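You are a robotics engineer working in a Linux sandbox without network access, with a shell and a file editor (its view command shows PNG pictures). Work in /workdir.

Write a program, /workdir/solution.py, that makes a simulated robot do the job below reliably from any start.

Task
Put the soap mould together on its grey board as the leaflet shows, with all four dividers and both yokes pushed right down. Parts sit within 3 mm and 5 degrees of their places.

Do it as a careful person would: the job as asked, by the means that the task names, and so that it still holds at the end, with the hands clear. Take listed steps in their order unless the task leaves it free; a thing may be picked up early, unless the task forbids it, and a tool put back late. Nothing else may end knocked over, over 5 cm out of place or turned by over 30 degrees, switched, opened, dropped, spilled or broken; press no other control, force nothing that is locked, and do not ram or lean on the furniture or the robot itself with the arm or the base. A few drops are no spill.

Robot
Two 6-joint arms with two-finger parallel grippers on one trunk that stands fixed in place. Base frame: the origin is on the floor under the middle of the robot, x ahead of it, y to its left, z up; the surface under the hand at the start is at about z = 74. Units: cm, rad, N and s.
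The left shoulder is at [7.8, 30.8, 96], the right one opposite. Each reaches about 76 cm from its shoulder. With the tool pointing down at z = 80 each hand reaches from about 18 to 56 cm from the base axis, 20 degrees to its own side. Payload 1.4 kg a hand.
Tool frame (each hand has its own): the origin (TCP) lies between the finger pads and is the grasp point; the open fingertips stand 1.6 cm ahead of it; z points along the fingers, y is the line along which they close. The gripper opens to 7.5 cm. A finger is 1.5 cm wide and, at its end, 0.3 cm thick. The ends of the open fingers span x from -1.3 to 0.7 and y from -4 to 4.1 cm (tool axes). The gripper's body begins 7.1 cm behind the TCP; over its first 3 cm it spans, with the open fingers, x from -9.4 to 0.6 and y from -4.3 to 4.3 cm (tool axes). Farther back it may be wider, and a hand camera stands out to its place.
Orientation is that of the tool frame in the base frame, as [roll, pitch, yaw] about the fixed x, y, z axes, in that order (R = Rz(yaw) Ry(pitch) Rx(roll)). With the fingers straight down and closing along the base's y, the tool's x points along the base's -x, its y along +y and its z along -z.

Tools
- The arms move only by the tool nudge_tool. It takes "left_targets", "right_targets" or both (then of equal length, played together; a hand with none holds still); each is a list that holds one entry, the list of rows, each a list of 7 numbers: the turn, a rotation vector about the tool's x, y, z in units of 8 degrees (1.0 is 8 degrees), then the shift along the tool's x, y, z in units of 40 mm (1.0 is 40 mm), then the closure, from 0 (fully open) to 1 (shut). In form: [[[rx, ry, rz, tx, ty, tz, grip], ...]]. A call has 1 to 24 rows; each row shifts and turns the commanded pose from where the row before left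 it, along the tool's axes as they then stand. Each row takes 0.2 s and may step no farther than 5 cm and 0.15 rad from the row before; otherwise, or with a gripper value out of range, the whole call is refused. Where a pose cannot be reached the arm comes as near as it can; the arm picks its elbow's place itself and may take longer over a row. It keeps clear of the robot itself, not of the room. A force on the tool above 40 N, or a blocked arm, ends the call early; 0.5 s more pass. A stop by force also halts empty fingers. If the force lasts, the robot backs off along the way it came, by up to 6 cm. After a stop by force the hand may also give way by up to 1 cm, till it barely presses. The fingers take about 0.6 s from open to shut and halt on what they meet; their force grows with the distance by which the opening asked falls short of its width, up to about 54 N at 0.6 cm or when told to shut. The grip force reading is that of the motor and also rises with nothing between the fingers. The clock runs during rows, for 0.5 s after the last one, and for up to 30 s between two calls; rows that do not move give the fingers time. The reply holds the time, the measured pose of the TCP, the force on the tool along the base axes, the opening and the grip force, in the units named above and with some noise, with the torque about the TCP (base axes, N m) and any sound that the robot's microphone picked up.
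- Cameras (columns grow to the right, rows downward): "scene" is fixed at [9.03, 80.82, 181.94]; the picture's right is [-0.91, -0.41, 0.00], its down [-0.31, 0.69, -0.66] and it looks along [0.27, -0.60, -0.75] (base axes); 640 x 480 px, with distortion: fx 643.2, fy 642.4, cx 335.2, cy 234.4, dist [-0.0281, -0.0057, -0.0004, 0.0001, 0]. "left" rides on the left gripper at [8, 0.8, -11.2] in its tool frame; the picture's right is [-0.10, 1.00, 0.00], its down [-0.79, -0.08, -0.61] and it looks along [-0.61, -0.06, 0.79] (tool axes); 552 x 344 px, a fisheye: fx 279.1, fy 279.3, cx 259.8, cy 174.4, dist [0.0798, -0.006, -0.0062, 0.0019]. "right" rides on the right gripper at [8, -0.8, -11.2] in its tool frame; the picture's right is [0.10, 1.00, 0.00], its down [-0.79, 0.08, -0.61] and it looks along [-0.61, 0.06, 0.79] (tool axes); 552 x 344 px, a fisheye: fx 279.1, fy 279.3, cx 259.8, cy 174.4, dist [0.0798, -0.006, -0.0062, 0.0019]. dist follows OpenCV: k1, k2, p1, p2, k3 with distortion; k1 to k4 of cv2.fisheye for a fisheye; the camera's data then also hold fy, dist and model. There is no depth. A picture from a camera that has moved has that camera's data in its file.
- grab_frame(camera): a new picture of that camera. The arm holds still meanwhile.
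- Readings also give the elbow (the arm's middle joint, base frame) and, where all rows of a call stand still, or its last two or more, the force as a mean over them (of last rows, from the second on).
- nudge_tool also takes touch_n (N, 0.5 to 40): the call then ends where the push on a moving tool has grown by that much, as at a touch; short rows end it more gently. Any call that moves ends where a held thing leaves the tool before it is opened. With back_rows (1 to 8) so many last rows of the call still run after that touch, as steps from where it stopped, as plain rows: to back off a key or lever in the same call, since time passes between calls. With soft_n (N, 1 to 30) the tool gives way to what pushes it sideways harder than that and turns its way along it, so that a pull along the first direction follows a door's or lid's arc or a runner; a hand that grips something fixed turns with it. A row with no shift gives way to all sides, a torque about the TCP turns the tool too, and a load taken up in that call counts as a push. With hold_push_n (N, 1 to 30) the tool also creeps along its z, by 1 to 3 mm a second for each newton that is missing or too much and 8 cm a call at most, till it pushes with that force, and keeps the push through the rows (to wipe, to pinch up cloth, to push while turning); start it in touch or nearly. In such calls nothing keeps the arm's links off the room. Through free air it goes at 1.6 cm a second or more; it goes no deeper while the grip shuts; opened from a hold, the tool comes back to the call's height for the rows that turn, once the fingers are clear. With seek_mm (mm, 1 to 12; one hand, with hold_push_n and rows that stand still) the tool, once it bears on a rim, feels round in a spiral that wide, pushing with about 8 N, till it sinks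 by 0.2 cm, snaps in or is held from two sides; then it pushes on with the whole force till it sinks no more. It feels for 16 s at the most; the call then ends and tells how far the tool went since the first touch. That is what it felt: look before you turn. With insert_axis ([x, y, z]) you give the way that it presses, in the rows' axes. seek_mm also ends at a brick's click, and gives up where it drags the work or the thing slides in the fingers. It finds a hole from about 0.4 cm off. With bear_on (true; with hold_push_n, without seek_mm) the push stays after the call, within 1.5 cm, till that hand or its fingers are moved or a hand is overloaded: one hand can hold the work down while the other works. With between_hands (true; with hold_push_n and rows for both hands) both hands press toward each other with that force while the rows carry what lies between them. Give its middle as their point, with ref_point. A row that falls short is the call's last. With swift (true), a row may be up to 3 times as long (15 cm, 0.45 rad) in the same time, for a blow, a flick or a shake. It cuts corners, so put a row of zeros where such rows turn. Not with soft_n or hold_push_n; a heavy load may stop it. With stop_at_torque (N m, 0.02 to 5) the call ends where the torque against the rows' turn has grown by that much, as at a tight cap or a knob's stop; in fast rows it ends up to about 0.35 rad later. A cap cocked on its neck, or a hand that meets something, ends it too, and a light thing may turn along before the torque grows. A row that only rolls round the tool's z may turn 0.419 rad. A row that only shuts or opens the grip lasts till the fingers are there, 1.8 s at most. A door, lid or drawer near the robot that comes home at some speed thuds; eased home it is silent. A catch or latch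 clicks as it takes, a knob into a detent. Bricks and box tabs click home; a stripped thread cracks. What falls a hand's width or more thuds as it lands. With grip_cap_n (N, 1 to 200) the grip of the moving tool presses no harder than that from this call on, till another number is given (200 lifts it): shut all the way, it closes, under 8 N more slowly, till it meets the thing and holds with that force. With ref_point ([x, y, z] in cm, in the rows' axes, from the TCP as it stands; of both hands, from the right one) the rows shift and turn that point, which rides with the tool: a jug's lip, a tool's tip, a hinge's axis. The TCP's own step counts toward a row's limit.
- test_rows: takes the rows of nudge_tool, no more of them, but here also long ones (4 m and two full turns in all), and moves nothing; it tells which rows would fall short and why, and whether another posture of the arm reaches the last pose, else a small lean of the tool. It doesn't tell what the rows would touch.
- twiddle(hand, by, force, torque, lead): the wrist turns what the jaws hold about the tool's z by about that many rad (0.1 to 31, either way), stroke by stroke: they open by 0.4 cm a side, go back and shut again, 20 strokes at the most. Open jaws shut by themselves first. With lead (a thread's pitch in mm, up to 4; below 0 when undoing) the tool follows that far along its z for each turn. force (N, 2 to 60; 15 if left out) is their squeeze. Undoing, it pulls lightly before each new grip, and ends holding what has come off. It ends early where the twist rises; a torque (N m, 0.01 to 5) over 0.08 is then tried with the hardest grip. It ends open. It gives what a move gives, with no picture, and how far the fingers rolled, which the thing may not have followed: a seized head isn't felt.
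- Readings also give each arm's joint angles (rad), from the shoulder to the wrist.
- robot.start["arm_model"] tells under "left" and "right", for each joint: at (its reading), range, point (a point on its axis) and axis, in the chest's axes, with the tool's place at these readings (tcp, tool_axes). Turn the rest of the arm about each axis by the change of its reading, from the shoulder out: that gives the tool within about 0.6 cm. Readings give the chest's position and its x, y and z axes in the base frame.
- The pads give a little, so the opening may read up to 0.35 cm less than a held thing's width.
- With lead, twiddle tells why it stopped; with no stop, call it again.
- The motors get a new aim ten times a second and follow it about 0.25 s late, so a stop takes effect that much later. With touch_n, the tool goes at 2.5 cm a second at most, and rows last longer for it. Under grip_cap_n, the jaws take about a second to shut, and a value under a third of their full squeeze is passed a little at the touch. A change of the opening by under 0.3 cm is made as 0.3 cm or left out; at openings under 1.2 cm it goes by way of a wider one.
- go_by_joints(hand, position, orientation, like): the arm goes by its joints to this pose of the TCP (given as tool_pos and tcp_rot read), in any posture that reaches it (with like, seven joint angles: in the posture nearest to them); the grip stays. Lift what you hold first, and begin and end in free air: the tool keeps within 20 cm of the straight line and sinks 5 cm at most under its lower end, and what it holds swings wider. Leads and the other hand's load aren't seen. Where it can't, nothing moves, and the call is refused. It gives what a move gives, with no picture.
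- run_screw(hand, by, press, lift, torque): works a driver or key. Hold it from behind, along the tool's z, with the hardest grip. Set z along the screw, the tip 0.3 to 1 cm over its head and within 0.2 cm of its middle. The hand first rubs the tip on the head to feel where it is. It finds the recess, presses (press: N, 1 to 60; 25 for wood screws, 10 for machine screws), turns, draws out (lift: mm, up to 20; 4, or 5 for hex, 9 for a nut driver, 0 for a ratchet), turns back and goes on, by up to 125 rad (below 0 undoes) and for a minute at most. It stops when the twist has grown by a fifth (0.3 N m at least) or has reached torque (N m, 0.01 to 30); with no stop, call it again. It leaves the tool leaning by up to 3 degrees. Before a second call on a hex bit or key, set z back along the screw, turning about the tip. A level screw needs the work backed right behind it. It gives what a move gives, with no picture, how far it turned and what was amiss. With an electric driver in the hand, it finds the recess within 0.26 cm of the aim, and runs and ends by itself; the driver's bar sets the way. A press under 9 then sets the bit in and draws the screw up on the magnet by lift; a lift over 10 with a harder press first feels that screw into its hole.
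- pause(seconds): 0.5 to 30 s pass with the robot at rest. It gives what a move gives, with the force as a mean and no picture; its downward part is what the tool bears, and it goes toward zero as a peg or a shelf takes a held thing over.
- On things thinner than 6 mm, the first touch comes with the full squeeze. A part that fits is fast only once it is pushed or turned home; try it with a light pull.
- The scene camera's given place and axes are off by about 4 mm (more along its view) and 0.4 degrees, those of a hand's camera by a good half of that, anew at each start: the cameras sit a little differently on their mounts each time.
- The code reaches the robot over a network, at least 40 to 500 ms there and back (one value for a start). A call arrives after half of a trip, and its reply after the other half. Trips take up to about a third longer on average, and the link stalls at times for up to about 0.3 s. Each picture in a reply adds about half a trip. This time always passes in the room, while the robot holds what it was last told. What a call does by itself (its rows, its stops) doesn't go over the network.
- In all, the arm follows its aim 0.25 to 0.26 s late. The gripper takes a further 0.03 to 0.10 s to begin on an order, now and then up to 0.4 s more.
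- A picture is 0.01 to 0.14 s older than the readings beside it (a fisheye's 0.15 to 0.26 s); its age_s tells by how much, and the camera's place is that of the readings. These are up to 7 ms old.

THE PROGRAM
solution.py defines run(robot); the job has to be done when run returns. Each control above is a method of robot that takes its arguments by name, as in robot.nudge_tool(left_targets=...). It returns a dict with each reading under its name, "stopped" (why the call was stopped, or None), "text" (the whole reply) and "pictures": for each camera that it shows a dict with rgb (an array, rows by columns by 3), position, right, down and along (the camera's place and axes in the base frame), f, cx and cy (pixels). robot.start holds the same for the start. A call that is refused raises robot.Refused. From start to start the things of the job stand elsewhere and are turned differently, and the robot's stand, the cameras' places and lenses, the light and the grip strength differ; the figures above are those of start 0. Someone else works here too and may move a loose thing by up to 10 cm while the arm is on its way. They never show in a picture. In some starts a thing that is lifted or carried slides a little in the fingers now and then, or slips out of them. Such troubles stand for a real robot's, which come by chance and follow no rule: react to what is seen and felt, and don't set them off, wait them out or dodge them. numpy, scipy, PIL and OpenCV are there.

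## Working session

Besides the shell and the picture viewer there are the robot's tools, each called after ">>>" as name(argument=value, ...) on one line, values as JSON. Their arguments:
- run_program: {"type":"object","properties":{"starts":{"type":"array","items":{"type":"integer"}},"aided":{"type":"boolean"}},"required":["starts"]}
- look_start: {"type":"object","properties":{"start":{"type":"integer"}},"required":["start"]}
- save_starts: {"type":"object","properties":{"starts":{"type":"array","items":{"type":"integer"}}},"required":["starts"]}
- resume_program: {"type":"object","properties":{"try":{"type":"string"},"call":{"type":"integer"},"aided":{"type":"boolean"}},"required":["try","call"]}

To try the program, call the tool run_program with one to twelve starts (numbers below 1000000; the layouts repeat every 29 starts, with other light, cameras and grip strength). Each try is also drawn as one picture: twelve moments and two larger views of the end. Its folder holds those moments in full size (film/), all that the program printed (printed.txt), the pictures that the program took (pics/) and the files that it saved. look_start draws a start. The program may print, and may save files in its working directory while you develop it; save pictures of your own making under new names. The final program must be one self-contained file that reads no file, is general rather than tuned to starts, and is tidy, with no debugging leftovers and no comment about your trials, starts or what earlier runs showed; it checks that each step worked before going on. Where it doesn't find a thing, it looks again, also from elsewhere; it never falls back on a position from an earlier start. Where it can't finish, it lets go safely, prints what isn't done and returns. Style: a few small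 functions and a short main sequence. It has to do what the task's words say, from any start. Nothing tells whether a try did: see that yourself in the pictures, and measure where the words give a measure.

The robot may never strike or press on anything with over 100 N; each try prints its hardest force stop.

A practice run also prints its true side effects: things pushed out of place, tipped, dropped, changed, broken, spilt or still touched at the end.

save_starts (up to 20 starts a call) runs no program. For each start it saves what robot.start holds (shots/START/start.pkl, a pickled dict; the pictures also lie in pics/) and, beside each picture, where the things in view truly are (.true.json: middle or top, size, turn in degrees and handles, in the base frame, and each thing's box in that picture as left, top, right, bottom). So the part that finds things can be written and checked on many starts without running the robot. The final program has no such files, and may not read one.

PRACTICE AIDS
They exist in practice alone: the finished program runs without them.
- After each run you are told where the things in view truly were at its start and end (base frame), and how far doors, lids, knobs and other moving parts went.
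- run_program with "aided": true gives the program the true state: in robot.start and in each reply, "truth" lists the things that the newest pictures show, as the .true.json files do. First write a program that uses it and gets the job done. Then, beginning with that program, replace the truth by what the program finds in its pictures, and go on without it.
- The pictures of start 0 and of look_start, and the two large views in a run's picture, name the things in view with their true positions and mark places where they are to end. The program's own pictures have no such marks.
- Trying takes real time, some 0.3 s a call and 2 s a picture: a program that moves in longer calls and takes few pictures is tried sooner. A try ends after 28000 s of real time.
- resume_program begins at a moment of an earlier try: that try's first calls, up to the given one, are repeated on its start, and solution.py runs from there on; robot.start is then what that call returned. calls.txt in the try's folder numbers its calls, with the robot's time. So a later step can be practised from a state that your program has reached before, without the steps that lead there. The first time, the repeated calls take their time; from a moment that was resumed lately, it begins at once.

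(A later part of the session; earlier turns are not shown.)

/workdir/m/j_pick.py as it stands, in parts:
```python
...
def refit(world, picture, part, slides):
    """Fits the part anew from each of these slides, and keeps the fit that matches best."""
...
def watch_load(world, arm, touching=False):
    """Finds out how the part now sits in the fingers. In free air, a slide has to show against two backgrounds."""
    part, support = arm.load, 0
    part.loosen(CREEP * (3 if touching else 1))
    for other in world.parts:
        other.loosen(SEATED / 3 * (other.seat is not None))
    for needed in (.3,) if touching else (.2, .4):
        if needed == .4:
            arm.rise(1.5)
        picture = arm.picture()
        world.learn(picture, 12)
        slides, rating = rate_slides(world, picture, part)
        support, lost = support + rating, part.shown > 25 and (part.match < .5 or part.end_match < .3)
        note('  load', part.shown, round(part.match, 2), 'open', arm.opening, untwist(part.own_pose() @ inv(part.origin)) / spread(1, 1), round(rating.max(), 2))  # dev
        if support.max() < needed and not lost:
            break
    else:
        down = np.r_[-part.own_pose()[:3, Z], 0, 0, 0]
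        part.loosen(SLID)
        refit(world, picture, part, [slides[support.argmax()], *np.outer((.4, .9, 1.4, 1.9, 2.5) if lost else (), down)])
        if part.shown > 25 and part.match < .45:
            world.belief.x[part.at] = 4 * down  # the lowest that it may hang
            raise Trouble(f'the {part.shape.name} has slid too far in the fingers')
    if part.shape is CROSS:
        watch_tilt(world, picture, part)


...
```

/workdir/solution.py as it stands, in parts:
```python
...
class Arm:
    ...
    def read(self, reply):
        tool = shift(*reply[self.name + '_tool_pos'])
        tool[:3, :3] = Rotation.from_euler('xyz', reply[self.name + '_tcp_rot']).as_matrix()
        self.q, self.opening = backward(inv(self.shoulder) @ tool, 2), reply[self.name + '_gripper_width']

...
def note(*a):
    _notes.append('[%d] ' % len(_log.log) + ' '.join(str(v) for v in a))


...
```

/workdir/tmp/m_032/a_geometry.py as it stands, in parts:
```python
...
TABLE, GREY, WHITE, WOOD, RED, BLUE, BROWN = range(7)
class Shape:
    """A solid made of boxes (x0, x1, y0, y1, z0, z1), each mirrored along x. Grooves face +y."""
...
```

>>> run_program(starts=[238,227,219,122,135,151], aided=true)

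```text
start 238: the program ran to its end; ended at 620 s after 409 calls; force stops 0; side effects: none; picture: runs/033_start238/film.png
truly, at the start (base frame, cm): mould side middle [52.3, -17.3, 76.8], turned -44.0 degrees; mould end middle [11.5, -61.2, 76.7], turned -142.0 degrees; yoke middle [67.2, -11.0, 75.5], turned -36.0 degrees; mould side middle [55.9, -15.6, 76.8], turned 135.0 degrees; mould end middle [9.3, -48.3, 76.7], turned 60.0 degrees; yoke middle [32.9, -15.7, 75.5], turned 148.0 degrees; long divider middle [27.4, -53.2, 76.9], turned -45.0 degrees; cross divider middle [24.7, -55.9, 76.9], turned -135.0 degrees; cross divider middle [22.0, -58.6, 76.9], turned -135.0 degrees; cross divider middle [19.3, -61.3, 76.9], turned -135.0 degrees; leaflet middle [54.9, -48.3, 88.7], turned -136.0 degrees
truly, at the end (base frame, cm): mould side middle [32.9, -28.8, 78.2], turned 45.0 degrees; mould end middle [30.9, -40.5, 78.1], turned -135.0 degrees; yoke middle [46.5, -25.0, 80.2], turned -135.0 degrees; mould side middle [42.7, -38.4, 78.2], turned -135.0 degrees; mould end middle [44.7, -26.6, 78.1], turned 45.0 degrees; yoke middle [29.2, -42.2, 80.2], turned 46.0 degrees; long divider middle [37.8, -33.6, 78.5], turned 45.0 degrees; cross divider middle [34.6, -36.7, 78.5], turned -135.0 degrees; cross divider middle [37.8, -33.5, 78.5], turned -135.0 degrees; cross divider middle [41.0, -30.4, 78.5], turned -135.0 degrees; leaflet middle [54.9, -48.3, 88.7], turned -136.0 degrees
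The mould is together.
calls 409 pictures 99 cpu 53 MB 289

start 227: the program ran to its end; ended at 784 s after 512 calls; force stops 0; side effects: none; picture: runs/033_start227/film.png
truly, at the start (base frame, cm): mould side middle [53.9, 22.9, 76.8], turned -1.0 degrees; mould end middle [42.9, -39.1, 76.7], turned -36.0 degrees; yoke middle [63.0, 27.5, 75.5], turned -97.0 degrees; mould side middle [47.8, 14.5, 76.8], turned -180.0 degrees; mould end middle [32.2, -25.4, 76.7], turned -177.0 degrees; yoke middle [34.6, -1.4, 75.5], turned -158.0 degrees; long divider middle [57.0, -28.3, 76.9], turned 0.0 degrees; cross divider middle [57.0, -32.1, 76.9], turned -90.0 degrees; cross divider middle [57.0, -35.9, 76.9], turned -90.0 degrees; cross divider middle [57.0, -39.7, 76.9], turned -90.0 degrees; red coupling middle [35.7, 43.9, 74.9], turned 180.0 degrees; yellow coupling middle [40.7, 43.9, 74.9], turned 180.0 degrees; green coupling middle [45.7, 43.9, 74.9], turned 180.0 degrees; blue coupling middle [50.3, 43.9, 74.9], turned -180.0 degrees; scent can middle [63.7, 38.0, 83.0], turned -90.0 degrees; colour can middle [63.7, 51.0, 83.0], turned -90.0 degrees
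truly, at the end (base frame, cm): mould side middle [57.3, -6.9, 78.2], turned -90.0 degrees; mould end middle [50.4, -16.8, 78.1], turned -90.0 degrees; yoke middle [50.5, 5.2, 80.2], turned -90.0 degrees; mould side middle [43.6, -7.1, 78.2], turned 90.0 degrees; mould end middle [50.5, 2.7, 78.1], turned 90.0 degrees; yoke middle [50.5, -19.2, 80.2], turned 90.0 degrees; long divider middle [50.4, -7.1, 78.5], turned 90.0 degrees; cross divider middle [50.4, -11.6, 78.5], turned -90.0 degrees; cross divider middle [50.5, -2.6, 78.5], turned -90.0 degrees; cross divider middle [50.5, -7.2, 78.5], turned -90.0 degrees; red coupling middle [35.7, 43.9, 74.9], turned 180.0 degrees; yellow coupling middle [40.7, 43.9, 74.9], turned 180.0 degrees; green coupling middle [45.7, 43.9, 74.9], turned 180.0 degrees; blue coupling middle [50.3, 43.9, 74.9], turned -180.0 degrees; scent can middle [63.7, 38.0, 83.0], turned -90.0 degrees
The mould is together.
calls 512 pictures 116 cpu 62 MB 259

start 219: the program ran to its end; ended at 718 s after 484 calls; force stops 0; side effects: none; picture: runs/033_start219/film.png
truly, at the start (base frame, cm): mould side middle [48.1, 14.1, 76.8], turned 1.0 degrees; mould end middle [40.9, -34.3, 76.7], turned 163.0 degrees; yoke middle [42.8, 31.8, 75.5], turned -58.0 degrees; mould side middle [56.2, 20.1, 76.8], turned 173.0 degrees; mould end middle [40.9, -44.0, 76.7], turned 98.0 degrees; yoke middle [33.9, -0.8, 75.5], turned -7.0 degrees; long divider middle [57.0, -28.3, 76.9], turned 0.0 degrees; cross divider middle [57.0, -32.1, 76.9], turned -90.0 degrees; cross divider middle [57.0, -35.9, 76.9], turned -90.0 degrees; cross divider middle [57.0, -39.7, 76.9], turned -90.0 degrees; red coupling middle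 [35.7, 43.9, 74.9], turned 180.0 degrees; yellow coupling middle [40.7, 43.9, 74.9], turned 180.0 degrees; leaflet middle [72.6, -5.0, 88.7], turned -90.0 degrees; green coupling middle [45.7, 43.9, 74.9], turned 180.0 degrees
truly, at the end (base frame, cm): mould side middle [57.3, -7.0, 78.2], turned -90.0 degrees; mould end middle [50.5, -16.8, 78.1], turned -90.0 degrees; yoke middle [50.5, 5.1, 80.2], turned -90.0 degrees; mould side middle [43.7, -7.0, 78.2], turned 90.0 degrees; mould end middle [50.4, 2.8, 78.1], turned 90.0 degrees; yoke middle [50.5, -19.2, 80.2], turned -90.0 degrees; long divider middle [50.5, -7.0, 78.5], turned 90.0 degrees; cross divider middle [50.5, -11.4, 78.5], turned -90.0 degrees; cross divider middle [50.4, -6.9, 78.5], turned -90.0 degrees; cross divider middle [50.4, -2.5, 78.5], turned -90.0 degrees; red coupling middle [35.7, 43.9, 74.9], turned 180.0 degrees; yellow coupling middle [40.7, 43.9, 74.9], turned 180.0 degrees; green coupling middle [45.7, 43.9, 74.9], turned 180.0 degrees; blue coupling middle [50.3, 43.9, 74.9], turned -180.0 degrees; scent can middle [63.7, 38.0, 83.0], turned -90.0 degrees
The mould is together.
calls 484 pictures 115 cpu 60 MB 259

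start 122: the program ran to its end; ended at 787 s after 461 calls; force stops 0; side effects: none; picture: runs/033_start122/film.png
truly, at the start (base frame, cm): mould side middle [52.3, -17.3, 76.8], turned -44.0 degrees; mould end middle [11.5, -61.2, 76.7], turned -142.0 degrees; yoke middle [67.2, -11.0, 75.5], turned -36.0 degrees; mould side middle [55.9, -15.6, 76.8], turned 135.0 degrees; mould end middle [9.3, -48.3, 76.7], turned 60.0 degrees; yoke middle [32.9, -15.7, 75.5], turned 148.0 degrees; long divider middle [27.4, -53.2, 76.9], turned -45.0 degrees; cross divider middle [24.7, -55.9, 76.9], turned -135.0 degrees; cross divider middle [22.0, -58.6, 76.9], turned -135.0 degrees; cross divider middle [19.3, -61.3, 76.9], turned -135.0 degrees; leaflet middle [54.9, -48.3, 88.7], turned -136.0 degrees
truly, at the end (base frame, cm): mould side middle [33.0, -28.7, 78.2], turned 45.0 degrees; mould end middle [30.8, -40.5, 78.1], turned -135.0 degrees; yoke middle [46.4, -25.0, 80.2], turned -135.0 degrees; mould side middle [42.6, -38.5, 78.2], turned -135.0 degrees; mould end middle [44.6, -26.6, 78.1], turned 45.0 degrees; yoke middle [29.2, -42.2, 80.2], turned 45.0 degrees; long divider middle [37.7, -33.6, 78.5], turned 45.0 degrees; cross divider middle [34.6, -36.8, 78.5], turned -135.0 degrees; cross divider middle [37.7, -33.6, 78.5], turned -135.0 degrees; cross divider middle [41.0, -30.4, 78.5], turned -135.0 degrees; leaflet middle [54.9, -48.3, 88.7], turned -136.0 degrees
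The mould is together.
calls 461 pictures 112 cpu 58 MB 292

start 135: the program ran to its end; ended at 761 s after 485 calls; force stops 0; side effects: none; picture: runs/033_start135/film.png
truly, at the start (base frame, cm): mould side middle [44.6, 14.1, 76.8], turned -180.0 degrees; mould end middle [43.4, -43.1, 76.7], turned -86.0 degrees; yoke middle [48.2, 29.1, 75.5], turned -44.0 degrees; mould side middle [50.5, 18.5, 76.8], turned 180.0 degrees; mould end middle [42.2, -33.9, 76.7], turned -22.0 degrees; yoke middle [37.1, -8.2, 75.5], turned -15.0 degrees; long divider middle [57.0, -28.3, 76.9], turned 0.0 degrees; cross divider middle [57.0, -32.1, 76.9], turned -90.0 degrees; cross divider middle [57.0, -35.9, 76.9], turned -90.0 degrees; cross divider middle [57.0, -39.7, 76.9], turned -90.0 degrees; red coupling middle [35.7, 43.9, 74.9], turned 180.0 degrees; yellow coupling middle [40.7, 43.9, 74.9], turned 180.0 degrees; leaflet middle [71.6, -5.2, 88.7], turned -91.0 degrees; green coupling middle [45.7, 43.9, 74.9], turned 180.0 degrees; blue coupling middle [50.3, 43.9, 74.9], turned -180.0 degrees; scent can middle [63.7, 38.0, 83.0], turned -90.0 degrees
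truly, at the end (base frame, cm): mould side middle [57.3, -7.0, 78.2], turned -90.0 degrees; mould end middle [50.5, -16.8, 78.1], turned -90.0 degrees; yoke middle [50.5, 5.1, 80.2], turned -90.0 degrees; mould side middle [43.6, -7.1, 78.2], turned 90.0 degrees; mould end middle [50.4, 2.7, 78.1], turned 90.0 degrees; yoke middle [50.5, -19.2, 80.2], turned -90.0 degrees; long divider middle [50.5, -7.1, 78.5], turned 91.0 degrees; cross divider middle [50.5, -11.5, 78.5], turned -90.0 degrees; cross divider middle [50.4, -7.1, 78.5], turned -89.0 degrees; cross divider middle [50.4, -2.5, 78.5], turned -89.0 degrees; red coupling middle [35.7, 43.9, 74.9], turned 180.0 degrees; yellow coupling middle [40.7, 43.9, 74.9], turned 180.0 degrees; green coupling middle [45.7, 43.9, 74.9], turned 180.0 degrees; blue coupling middle [50.3, 43.9, 74.9], turned -180.0 degrees; scent can middle [63.7, 38.0, 83.0], turned -90.0 degrees
The mould is together.
calls 485 pictures 112 cpu 60 MB 263

start 151: the program ran to its end; ended at 775 s after 488 calls; force stops 0; side effects: none; picture: runs/033_start151/film.png
truly, at the start (base frame, cm): mould side middle [52.3, -17.3, 76.8], turned -44.0 degrees; mould end middle [11.5, -61.2, 76.7], turned -142.0 degrees; yoke middle [67.2, -11.0, 75.5], turned -36.0 degrees; mould side middle [55.9, -15.6, 76.8], turned 135.0 degrees; mould end middle [9.3, -48.3, 76.7], turned 60.0 degrees; yoke middle [32.9, -15.7, 75.5], turned 148.0 degrees; long divider middle [27.4, -53.2, 76.9], turned -45.0 degrees; cross divider middle [24.7, -55.9, 76.9], turned -135.0 degrees; cross divider middle [22.0, -58.6, 76.9], turned -135.0 degrees; cross divider middle [19.3, -61.3, 76.9], turned -135.0 degrees; leaflet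 middle [54.9, -48.3, 88.7], turned -136.0 degrees
truly, at the end (base frame, cm): mould side middle [33.0, -28.7, 78.2], turned 45.0 degrees; mould end middle [30.8, -40.5, 78.1], turned -135.0 degrees; yoke middle [46.5, -25.0, 80.2], turned -135.0 degrees; mould side middle [42.6, -38.4, 78.2], turned -135.0 degrees; mould end middle [44.7, -26.6, 78.1], turned 45.0 degrees; yoke middle [29.2, -42.2, 80.2], turned 45.0 degrees; long divider middle [37.7, -33.6, 78.5], turned 45.0 degrees; cross divider middle [34.5, -36.8, 78.5], turned -135.0 degrees; cross divider middle [37.7, -33.6, 78.5], turned -135.0 degrees; cross divider middle [40.9, -30.4, 78.5], turned -135.0 degrees; leaflet middle [54.9, -48.3, 88.7], turned -136.0 degrees
The mould is together.
calls 488 pictures 116 cpu 60 MB 291
```

```bash
cd /workdir && cp -r m tmp/m_033 && grep -B1 -A1 "SLID.* 5 " runs/033*/notes.txt | cut -c1-170 | head -30; ./build.sh final; grep -n "note(\|# dev\|open(\|pickle\|truth" solution.py; awk 'length>125' solution.py | wc -l; python3 -m pyflakes solution.py 2>&1 | head; cat m/a_geometry.py m/g_plan.py
```

```text
runs/033_start227/notes.txt-[381] MOVE yoke L6.0/20 t20 shallow tight c10
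runs/033_start227/notes.txt:[385]   SLID [-0.14  0.01 -0.    0.01  0.01  0.01] 5 112.0 0.9
runs/033_start227/notes.txt-[385]   seen 112.0 0.9 [ 0.13 -0.33 -0.18 -0.12  0.11 -0.24]
1495 solution.py
1
python3.13: No module named pyflakes
"""Puts the soap mould together on its board.

The hand cameras find the board and the parts. Every picture also corrects a model of the arm
that took it, so that a held part can be set over its place to a fraction of a millimetre.
Lengths are in cm. World axes are the board's: x along it, y away from the robot, z up from the table.
"""
from collections import Counter, namedtuple
from contextlib import suppress
from itertools import permutations, product

import cv2
import numpy as np
from scipy import ndimage
from scipy.linalg import block_diag
from scipy.spatial.transform import Rotation

inv = np.linalg.inv
DEG, TINY = np.pi / 180, 1e-5
X, Y, Z = 0, 1, 2


class Trouble(Exception):
    """A step did not work out."""


# ---------------------------------------------------------------- poses (all may be stacked)

def shift(*xyz):
    T = np.tile(np.eye(4), np.broadcast(*xyz).shape + (1, 1))
    T[..., X, 3], T[..., Y, 3], T[..., Z, 3] = xyz
    return T


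def about(axis, angle):
    T = np.tile(np.eye(4), np.shape(angle) + (1, 1))
    i, j = (axis + 1) % 3, (axis + 2) % 3
    T[..., i, i] = T[..., j, j] = np.cos(angle)
    T[..., j, i], T[..., i, j] = np.sin(angle), -np.sin(angle)
    return T


def twist(v):
    """The pose with shift v[:3] and rotation vector v[3:]."""
    T = shift(v[..., 0], v[..., 1], v[..., 2])
    T[..., :3, :3] = Rotation.from_rotvec(v[..., 3:]).as_matrix()
    return T


def untwist(T):
    return np.concatenate([T[..., :3, 3], Rotation.from_matrix(T[..., :3, :3]).as_rotvec()], -1)


def flat(x, y, yaw, z=0.):
    return shift(x, y, z) @ about(Z, yaw)


def heading(T):
    return np.arctan2(T[..., Y, X], T[..., X, X])


def put(T, points):
    return points @ np.swapaxes(T[..., :3, :3], -1, -2) + T[..., None, :3, 3]


def length(v):
    return np.linalg.norm(v, axis=-1)


# ---------------------------------------------------------------- the arm, from its shoulder
# Joints: swing, shoulder, elbow, wrist pitch, wrist roll, tool turn.

SHOULDERS = {'right': (6, -30, 0), 'left': (6, 30, 0)}
UPPER_ARM, FOREARM, WRIST = 26.4, np.hypot(24.5, 6), 7.4
ELBOW_BEND = np.arctan2(6, 24.5)
DOWN = about(Y, np.pi)
FLANGE = DOWN @ shift(4.4, 0, 16.63)
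LOWEST = np.array([-2.4, -1.4, .35, -1.5, -1.45, -2.02])
HIGHEST = np.array([2.4, 1.9, 2.9, 1.5, 1.45, 2.02])


def wrist_pose(q):
    upper, fore, pitch = q[..., 1], q[..., 1] + q[..., 2] - ELBOW_BEND, q[..., 1:4].sum(-1) - np.pi
    out = 2 + UPPER_ARM * np.sin(upper) + FOREARM * np.sin(fore) - WRIST * np.sin(pitch)
    up = UPPER_ARM * np.cos(upper) + FOREARM * np.cos(fore) - WRIST * np.cos(pitch)
    return about(Z, q[..., 0]) @ shift(out, 0, up) @ about(Y, pitch)


def forward(q):
    return wrist_pose(q) @ about(X, q[..., 4]) @ about(Z, q[..., 5]) @ FLANGE


def backward(T, stretch=1):
    """The joint angles for a tool pose; NaN where it is too far away."""
    T = T @ inv(FLANGE)
    swing = np.arctan2(T[..., Y, 3], T[..., X, 3])
    M = about(Z, -swing) @ T
    pitch = np.arctan2(M[..., X, Z], M[..., Z, Z])
    out, up = M[..., X, 3] - 2 + WRIST * np.sin(pitch), M[..., Z, 3] + WRIST * np.cos(pitch)
    cosine = (out**2 + up**2 - UPPER_ARM**2 - FOREARM**2) / (2 * UPPER_ARM * FOREARM)
    bend = np.arccos(np.where(abs(cosine) <= stretch, np.clip(cosine, -1, 1), np.nan))
    upper = np.arctan2(out, up) - np.arctan2(FOREARM * np.sin(bend), UPPER_ARM + FOREARM * np.cos(bend))
    elbow = bend + ELBOW_BEND
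    roll, turn = -np.arcsin(np.clip(M[..., Y, Z], -1, 1)), np.arctan2(M[..., Y, X], M[..., Y, Y])
    return np.stack([swing, upper, elbow, pitch - upper - elbow + np.pi, roll, turn], -1)


def slack(q):
    """How far the nearest joint is from the end of its range (below zero: out of reach)."""
    return np.nan_to_num(np.minimum(q - LOWEST, HIGHEST - q).min(-1), nan=-1)


# A finger in slices: (z, lowest x, thickness); it reaches to x = 0.6 throughout.
FINGER = np.array([(1.6, -.7, .38), (0, -1.8, .66), (-1, -2.5, .86), (-3, -4, 1.68),
                   (-5, -6.2, 2.55), (-6, -9.4, 2.7), (-7.5, -9.4, 2.7)])
WIDE = 7.5


# ---------------------------------------------------------------- the things

TABLE, GREY, WHITE, WOOD, RED, BLUE, BROWN = range(7)


class Shape:
    """A solid made of boxes (x0, x1, y0, y1, z0, z1), each mirrored along x. Grooves face +y."""

    def __init__(self, name, colour, *boxes):
        self.name, self.colour = name, colour
        boxes = [b for x0, x1, *rest in boxes
                 for b in ([(-x1, x1, *rest)] if x0 == 0 else [(x0, x1, *rest), (-x1, -x0, *rest)])]
        self.boxes = np.array(boxes, float).reshape(-1, 3, 2)
        self.bounds = np.stack([self.boxes[..., 0].min(0), self.boxes[..., 1].max(0)], -1)
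        self.half_length, self.half_width, self.height = self.bounds[:, 1]
        self.points, self.tangents = self.edges()
        self.lines = np.unique(np.where(self.tangents, 99, self.points), axis=0, return_inverse=True)[1].ravel()

    def edges(self, step=.25):
        """Points along all edges, and the way each edge runs."""
        cuts = [np.unique(self.boxes[:, axis]) for axis in range(3)]
        cells = np.stack(np.meshgrid(*[(c[1:] + c[:-1]) / 2 for c in cuts], indexing='ij'), -1)[..., None, :]
        solid = np.pad(((cells > self.boxes[..., 0]) & (cells < self.boxes[..., 1])).all(-1).any(-1), 1)
        points, axes = [], []
        for a, b, c in (X, Y, Z), (Y, X, Z), (Z, X, Y):
            s = np.moveaxis(solid, a, 0)[1:-1]
            for i, j, k in np.argwhere(s[:, 1:, 1:] ^ s[:, :-1, 1:] ^ s[:, 1:, :-1] ^ s[:, :-1, :-1]):
                count = max(1, round((cuts[a][i + 1] - cuts[a][i]) / step))
                run = np.zeros((count, 3))
                run[:, a] = np.linspace(cuts[a][i], cuts[a][i + 1], 2 * count + 1)[1::2]
                run[:, b], run[:, c] = cuts[b][j], cuts[c][k]
                points.append(run)
                axes += [a] * count
        return np.vstack(points), np.eye(3)[axes]


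BOARD = Shape('board', GREY, (0, 15.15, -9, 9, 0, 1.4), (0, 10, 7.75, 9, 1.4, 2.57), (0, 10, -9, -7.75, 1.4, 2.57),
              (14.12, 15.15, 5.82, 9, 1.4, 2.57), (14.12, 15.15, -9, -5.82, 1.4, 2.57))
PLATE = Shape('plate', WHITE, (0, 9, -6, 6, 1.4, 2.2))
SIDE = Shape('side', WOOD, (0, 9, -.8, .8, 0, 5.5), (0, 11.33, -.8, .2, 0, 5.5), (10.55, 11.33, -.8, .8, 0, 5.5),
             (11.33, 14, -.8, .8, 0, 4.5), (13.08, 14, -.8, .8, 0, 5.5))
END = Shape('end', WOOD, (0, 6.55, -.7, .3, 0, 5.5), (.275, 6.55, -.7, .7, 0, 5.5))
LONG = Shape('long divider', WHITE, (0, 9.4, -.2, .2, 0, 2.22), (.275, 4.225, -.2, .2, 0, 4.5), (4.775, 9.4, -.2, .2, 0, 4.5))
CROSS = Shape('cross divider', BLUE, (0, 5.95, -.2, .2, 2.28, 4.5), (.275, 5.95, -.2, .2, 0, 4.5))
YOKE = Shape('yoke', RED, (0, 9.2, -.8, .8, 1.2, 3), (0, 5.98, -.8, .8, 0, 3), (7.75, 9.2, -.8, .8, 0, 3))

# Where the parts belong, in the leaflet's order.
SEATS = {SIDE: [flat(0, 6.875, np.pi, 1.4), flat(0, -6.875, 0, 1.4)],
         END: [flat(9.775, 0, 90 * DEG, 1.4), flat(-9.775, 0, -90 * DEG, 1.4)],
         LONG: [flat(0, 0, 0, 2.2)],
         CROSS: [flat(x, 0, 90 * DEG, 2.2) for x in (0, -4.5, 4.5)],
         YOKE: [flat(x, 0, 90 * DEG, 4.7) for x in (-12.2, 12.2)]}
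GROOVED, DIVIDERS = (SIDE, END), (LONG, CROSS)
RACK_FLOOR, RACK_DEPTH = .6, 1.5


# ---------------------------------------------------------------- planning motions

def hand_balls(gap, step):
    """The hand as balls (x, y, z, radius) in the tool's axes, with their safety margins."""
    balls = []
    for z in np.arange(1.6, -6, -2 * step):
        x0, thick = [np.interp(-z, -FINGER[:, 0], FINGER[:, i]) for i in (1, 2)]
        balls += [(x, side * (gap / 2 + thick), z, .1) for side in (-1, 1)
                  for x in np.linspace(x0, .6, 2 + int((.6 - x0) / step / (1 if z > -2 else 2)))]
    balls += [(x, y, -8, 1.8) for x in (-8.5, -4.4, -.3) for y in (-3.5, 0, 3.5)]
    balls += [(8.3, 0, -11.6, 2.5), (4, 0, -12, 1.5), (-4.4, 0, -12, 4), (-4.4, 0, -16.6, 3.8)]
    return np.array(balls)


WRIST_BALLS = np.array([(3.5, 0, 0, 3.8), (6.5, 0, 0, 3.8), (0, 0, WRIST, 4.5)])


def load_balls(shape, pose):
    xs = np.linspace(-1, 1, int(shape.half_length) + 2) * shape.half_length
    corners = np.array(list(product(xs, [0], (.6, shape.height - .6))))
    return np.c_[put(pose, corners), np.full(len(corners), .8)]


def clearance(world, arm, q, balls, ignore=()):
    """The room that the hand has at each of these joint readings; -9 where it cannot be there."""
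    room, fine = np.full(q.shape[:-1], -9.), slack(q) > -.02
    if fine.any():
        q, x = q[fine], world.belief.x
        wrist = arm.root(x) @ wrist_pose(q + arm.errors(q, x))
        centres = np.hstack([put(arm.tool(q), balls[:, :3]), put(wrist, WRIST_BALLS[:, :3])])
        distance = world.distance(centres.reshape(-1, 3), arm, ignore).reshape(len(q), -1)
        guard = box_distance(put(arm.shoulder @ forward(q), balls[:, :3]), GUARDED) - balls[:, 3]
        room[fine] = np.c_[distance - np.r_[balls[:, 3], WRIST_BALLS[:, 3]], 2 * guard].min(1)
    return room


def route(world, arm, start, goal, balls):
    """Joint readings that lead from start to goal through two turning points, with as much room as can be found."""
    ends, random = np.array([start, goal]), np.random.default_rng(0)
    tools, outward = forward(ends), np.c_[np.cos(ends[:, 0]), np.sin(ends[:, 0])]
    fractions = np.linspace(0, 1, 9)[1:, None, None, None]

    def rate(choices):
        """A choice moves each end inward and upward, and some way toward the other end."""
        inward, up, toward = np.moveaxis(choices, -1, 0)
        vias = backward(shift(-inward * outward[:, 0], -inward * outward[:, 1], up) @ tools)
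        vias += toward[..., None] * np.array([vias[:, 1], vias[:, 0]]).swapaxes(0, 1) - toward[..., None] * vias
        points = np.concatenate([np.tile(start, (len(vias), 1, 1)), vias, np.tile(goal, (len(vias), 1, 1))], 1)
        legs = np.diff(points, axis=1)
        middle = points[:, 1] + np.linspace(0, 1, 17)[:, None, None] * legs[:, 1]
        samples = np.vstack([(points[:, :3:2] + fractions * legs[:, ::2]).swapaxes(1, 2).reshape(16, -1, 6), middle])
        room = clearance(world, arm, samples, balls)
        cost = np.exp(-room / .7).sum(0) + .3 * np.nansum(length(legs), 1) + .05 * up.sum(1)
        return cost, room.min(0), points[:, 1:]

    best = np.array([(0, 0, .3)] * 2)
    cost, room, path = [v[0] for v in rate(best[None])]
    for scale in (1, .6, .35) if room < 2.5 else ():
        choices = best + scale * random.normal((2, 3, -.1), (5, 4, .15), (40, 2, 3))
        choices[..., 2] = np.clip(choices[..., 2], 0, .5)
        costs, rooms, paths = rate(choices)
        if costs.min() < cost:
            cost, room, path, best = [v[costs.argmin()] for v in (costs, rooms, paths, choices)]
    return path, room


def travel(world, arm, goal):
    if slack(goal) < -.03:
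        raise Trouble(f'the {arm.name} arm does not reach')
    balls = hand_balls(arm.gap, 1.5)
    if arm.load:
        balls = np.vstack([balls, load_balls(arm.load.shape, arm.load.own_pose())])
    path, room = route(world, arm, arm.q, goal, balls)
    if room < min(0, clearance(world, arm, np.array([arm.q, goal]), balls).min()) - .3:
        raise Trouble(f'no free way for the {arm.name} arm')
    arm.follow(path, 2.5 if arm.load else 4)


def viewpoint(world, arm, target, distance, turn=0.):
    """Joint readings from which the camera sees the target beyond the fingers, or None."""
    farther, lean, aside = np.array(list(product((1, 1.15, 1.3, 1.5), range(-20, 51, 5), range(-60, 61, 20)))).T
    way = target - arm.root(world.belief.x)[:3, 3]
    sight = about(Y, -20 * DEG)
    tools = (shift(*target) @ about(Z, np.arctan2(way[Y], way[X]) + turn + aside * DEG) @ about(Y, -lean * DEG) @ sight
             @ shift(0, 0, distance * farther) @ inv(sight) @ DOWN @ shift(*-arm.mount[:3, 3]))
    q = arm.joints(tools)
    cost = abs(lean) / 20 + 4 * farther + abs(aside) / 40
    cost[(slack(q) < .05) | (clearance(world, arm, q, hand_balls(WIDE, 1.5)) < .7)] = np.inf
    return q[cost.argmin()] if np.isfinite(cost.min()) else None


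def park(world, *arms):
    for arm in arms:
        if length(arm.q - arm.rest) > .2:
            travel(world, arm, arm.rest)


def call_up(world, arm, goal):
    """Takes the other arm out of the way, then sends this one to its goal."""
    park(world, *[other for other in world.arms if other is not arm])
    travel(world, arm, goal)
```

```bash
cd /workdir && awk 'length>122 {print FILENAME": "FNR": "length}' solution.py; awk 'length>125' solution.py; python3 - <<'E'
import ast,re,collections
src=open('/workdir/solution.py').read(); t=ast.parse(src)
names=collections.Counter(re.findall(r'[A-Za-z_]\w*',src))
print('once:',[n.name for n in ast.walk(t) if isinstance(n,(ast.FunctionDef,ast.ClassDef)) and names[n.name]==1],[n.id for n in ast.walk(t) if isinstance(n,ast.Name) and isinstance(n.ctx,ast.Store) and names[n.id]==1])
print(sorted(((n.end_lineno-n.lineno+1,n.name) for n in ast.walk(t) if isinstance(n,ast.FunctionDef)),reverse=True)[:6])
E
grep -n "#" solution.py | grep -v "# ------"
```

```text
solution.py: 160: 126
solution.py: 699: 123
solution.py: 1129: 124
solution.py: 1250: 123
LONG = Shape('long divider', WHITE, (0, 9.4, -.2, .2, 0, 2.22), (.275, 4.225, -.2, .2, 0, 4.5), (4.775, 9.4, -.2, .2, 0, 4.5))
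once: [] ['BROWN']
[(28, 'route'), (28, 'moves'), (25, 'find'), (24, 'watch_load'), (23, 'pick'), (23, '__init__')]
70:# Joints: swing, shoulder, elbow, wrist pitch, wrist roll, tool turn.
112:# A finger in slices: (z, lowest x, thickness); it reaches to x = 0.6 throughout.
164:# Where the parts belong, in the leaflet's order.
176:# Each colour as (log red/green, log blue/green, log brightness) beside the gripper's grey, and its spread.
276:        on_top = 1 * (face[:, 1:3] % 3 == Z)  # the narrow top of a blue divider is its brightest face
279:        self.size = np.minimum(1, length(along[keep]) * 25)  # points that crowd into one pixel count as one
421:FLEX = spread(.1, .2)  # how far bending and play in the joints let the tool stray
422:LAG = np.array([.3, .9, .6, .55, .52, .5]) * DEG  # how far friction keeps each moving joint behind its aim
551:TALLEST = 18.5  # of what stands on the table, the leaflet aside
698:TABLE_FRONT = -14  # the table's top reaches at least this far from the board's middle
700:GUARDED = np.array([(-15, 16.8), (-43.8, 43.8), (78, 85.5)])  # the robot keeps its hands out of this box
1023:# How far from its near end and how far below its top the fingers may take a part, each with its awkwardness.
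1028:RELEASE = {SIDE: 1.6, END: 1.6, LONG: 1.2, CROSS: 1.2, YOKE: .35}  # the play between the fingers on letting go
1029:# The heights over its seat at which a part can catch on its way down, and which parts take it.
1033:# Ways to come down on a part: the hand's sideways lean, the play between the fingers, and how awkward that is.
1198:            world.belief.x[part.at] = 4 * down  # the lowest that it may hang
```

```bash
cd /workdir && python3 - <<'E'
p='m/a_geometry.py'; s=open(p).read()
s=s.replace("LONG = Shape('long divider', WHITE, (0, 9.4, -.2, .2, 0, 2.22), (.275, 4.225, -.2, .2, 0, 4.5), (4.775, 9.4, -.2, .2, 0, 4.5))",
"LONG = Shape('long divider', WHITE, (0, 9.4, -.2, .2, 0, 2.22), (.275, 4.225, -.2, .2, 0, 4.5),\n             (4.775, 9.4, -.2, .2, 0, 4.5))")
open(p,'w').write(s)
p='m/j_pick.py'; s=open(p).read()
s=s.replace("        refit(world, picture, part, [slides[support.argmax()], *np.outer((.4, .9, 1.4, 1.9, 2.5) if lost else (), down)])",
"        sunk = np.outer((.4, .9, 1.4, 1.9, 2.5) if lost else (), down)\n        refit(world, picture, part, [slides[support.argmax()], *sunk])")
open(p,'w').write(s)
E
./build.sh final; grep -c "note(\|# dev\|open(\|pickle\|truth" solution.py; cp solution.py tmp/final_034.py; rm -rf tmp/m_034; cp -r m tmp/m_034
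```

```text
1497 solution.py
0
```

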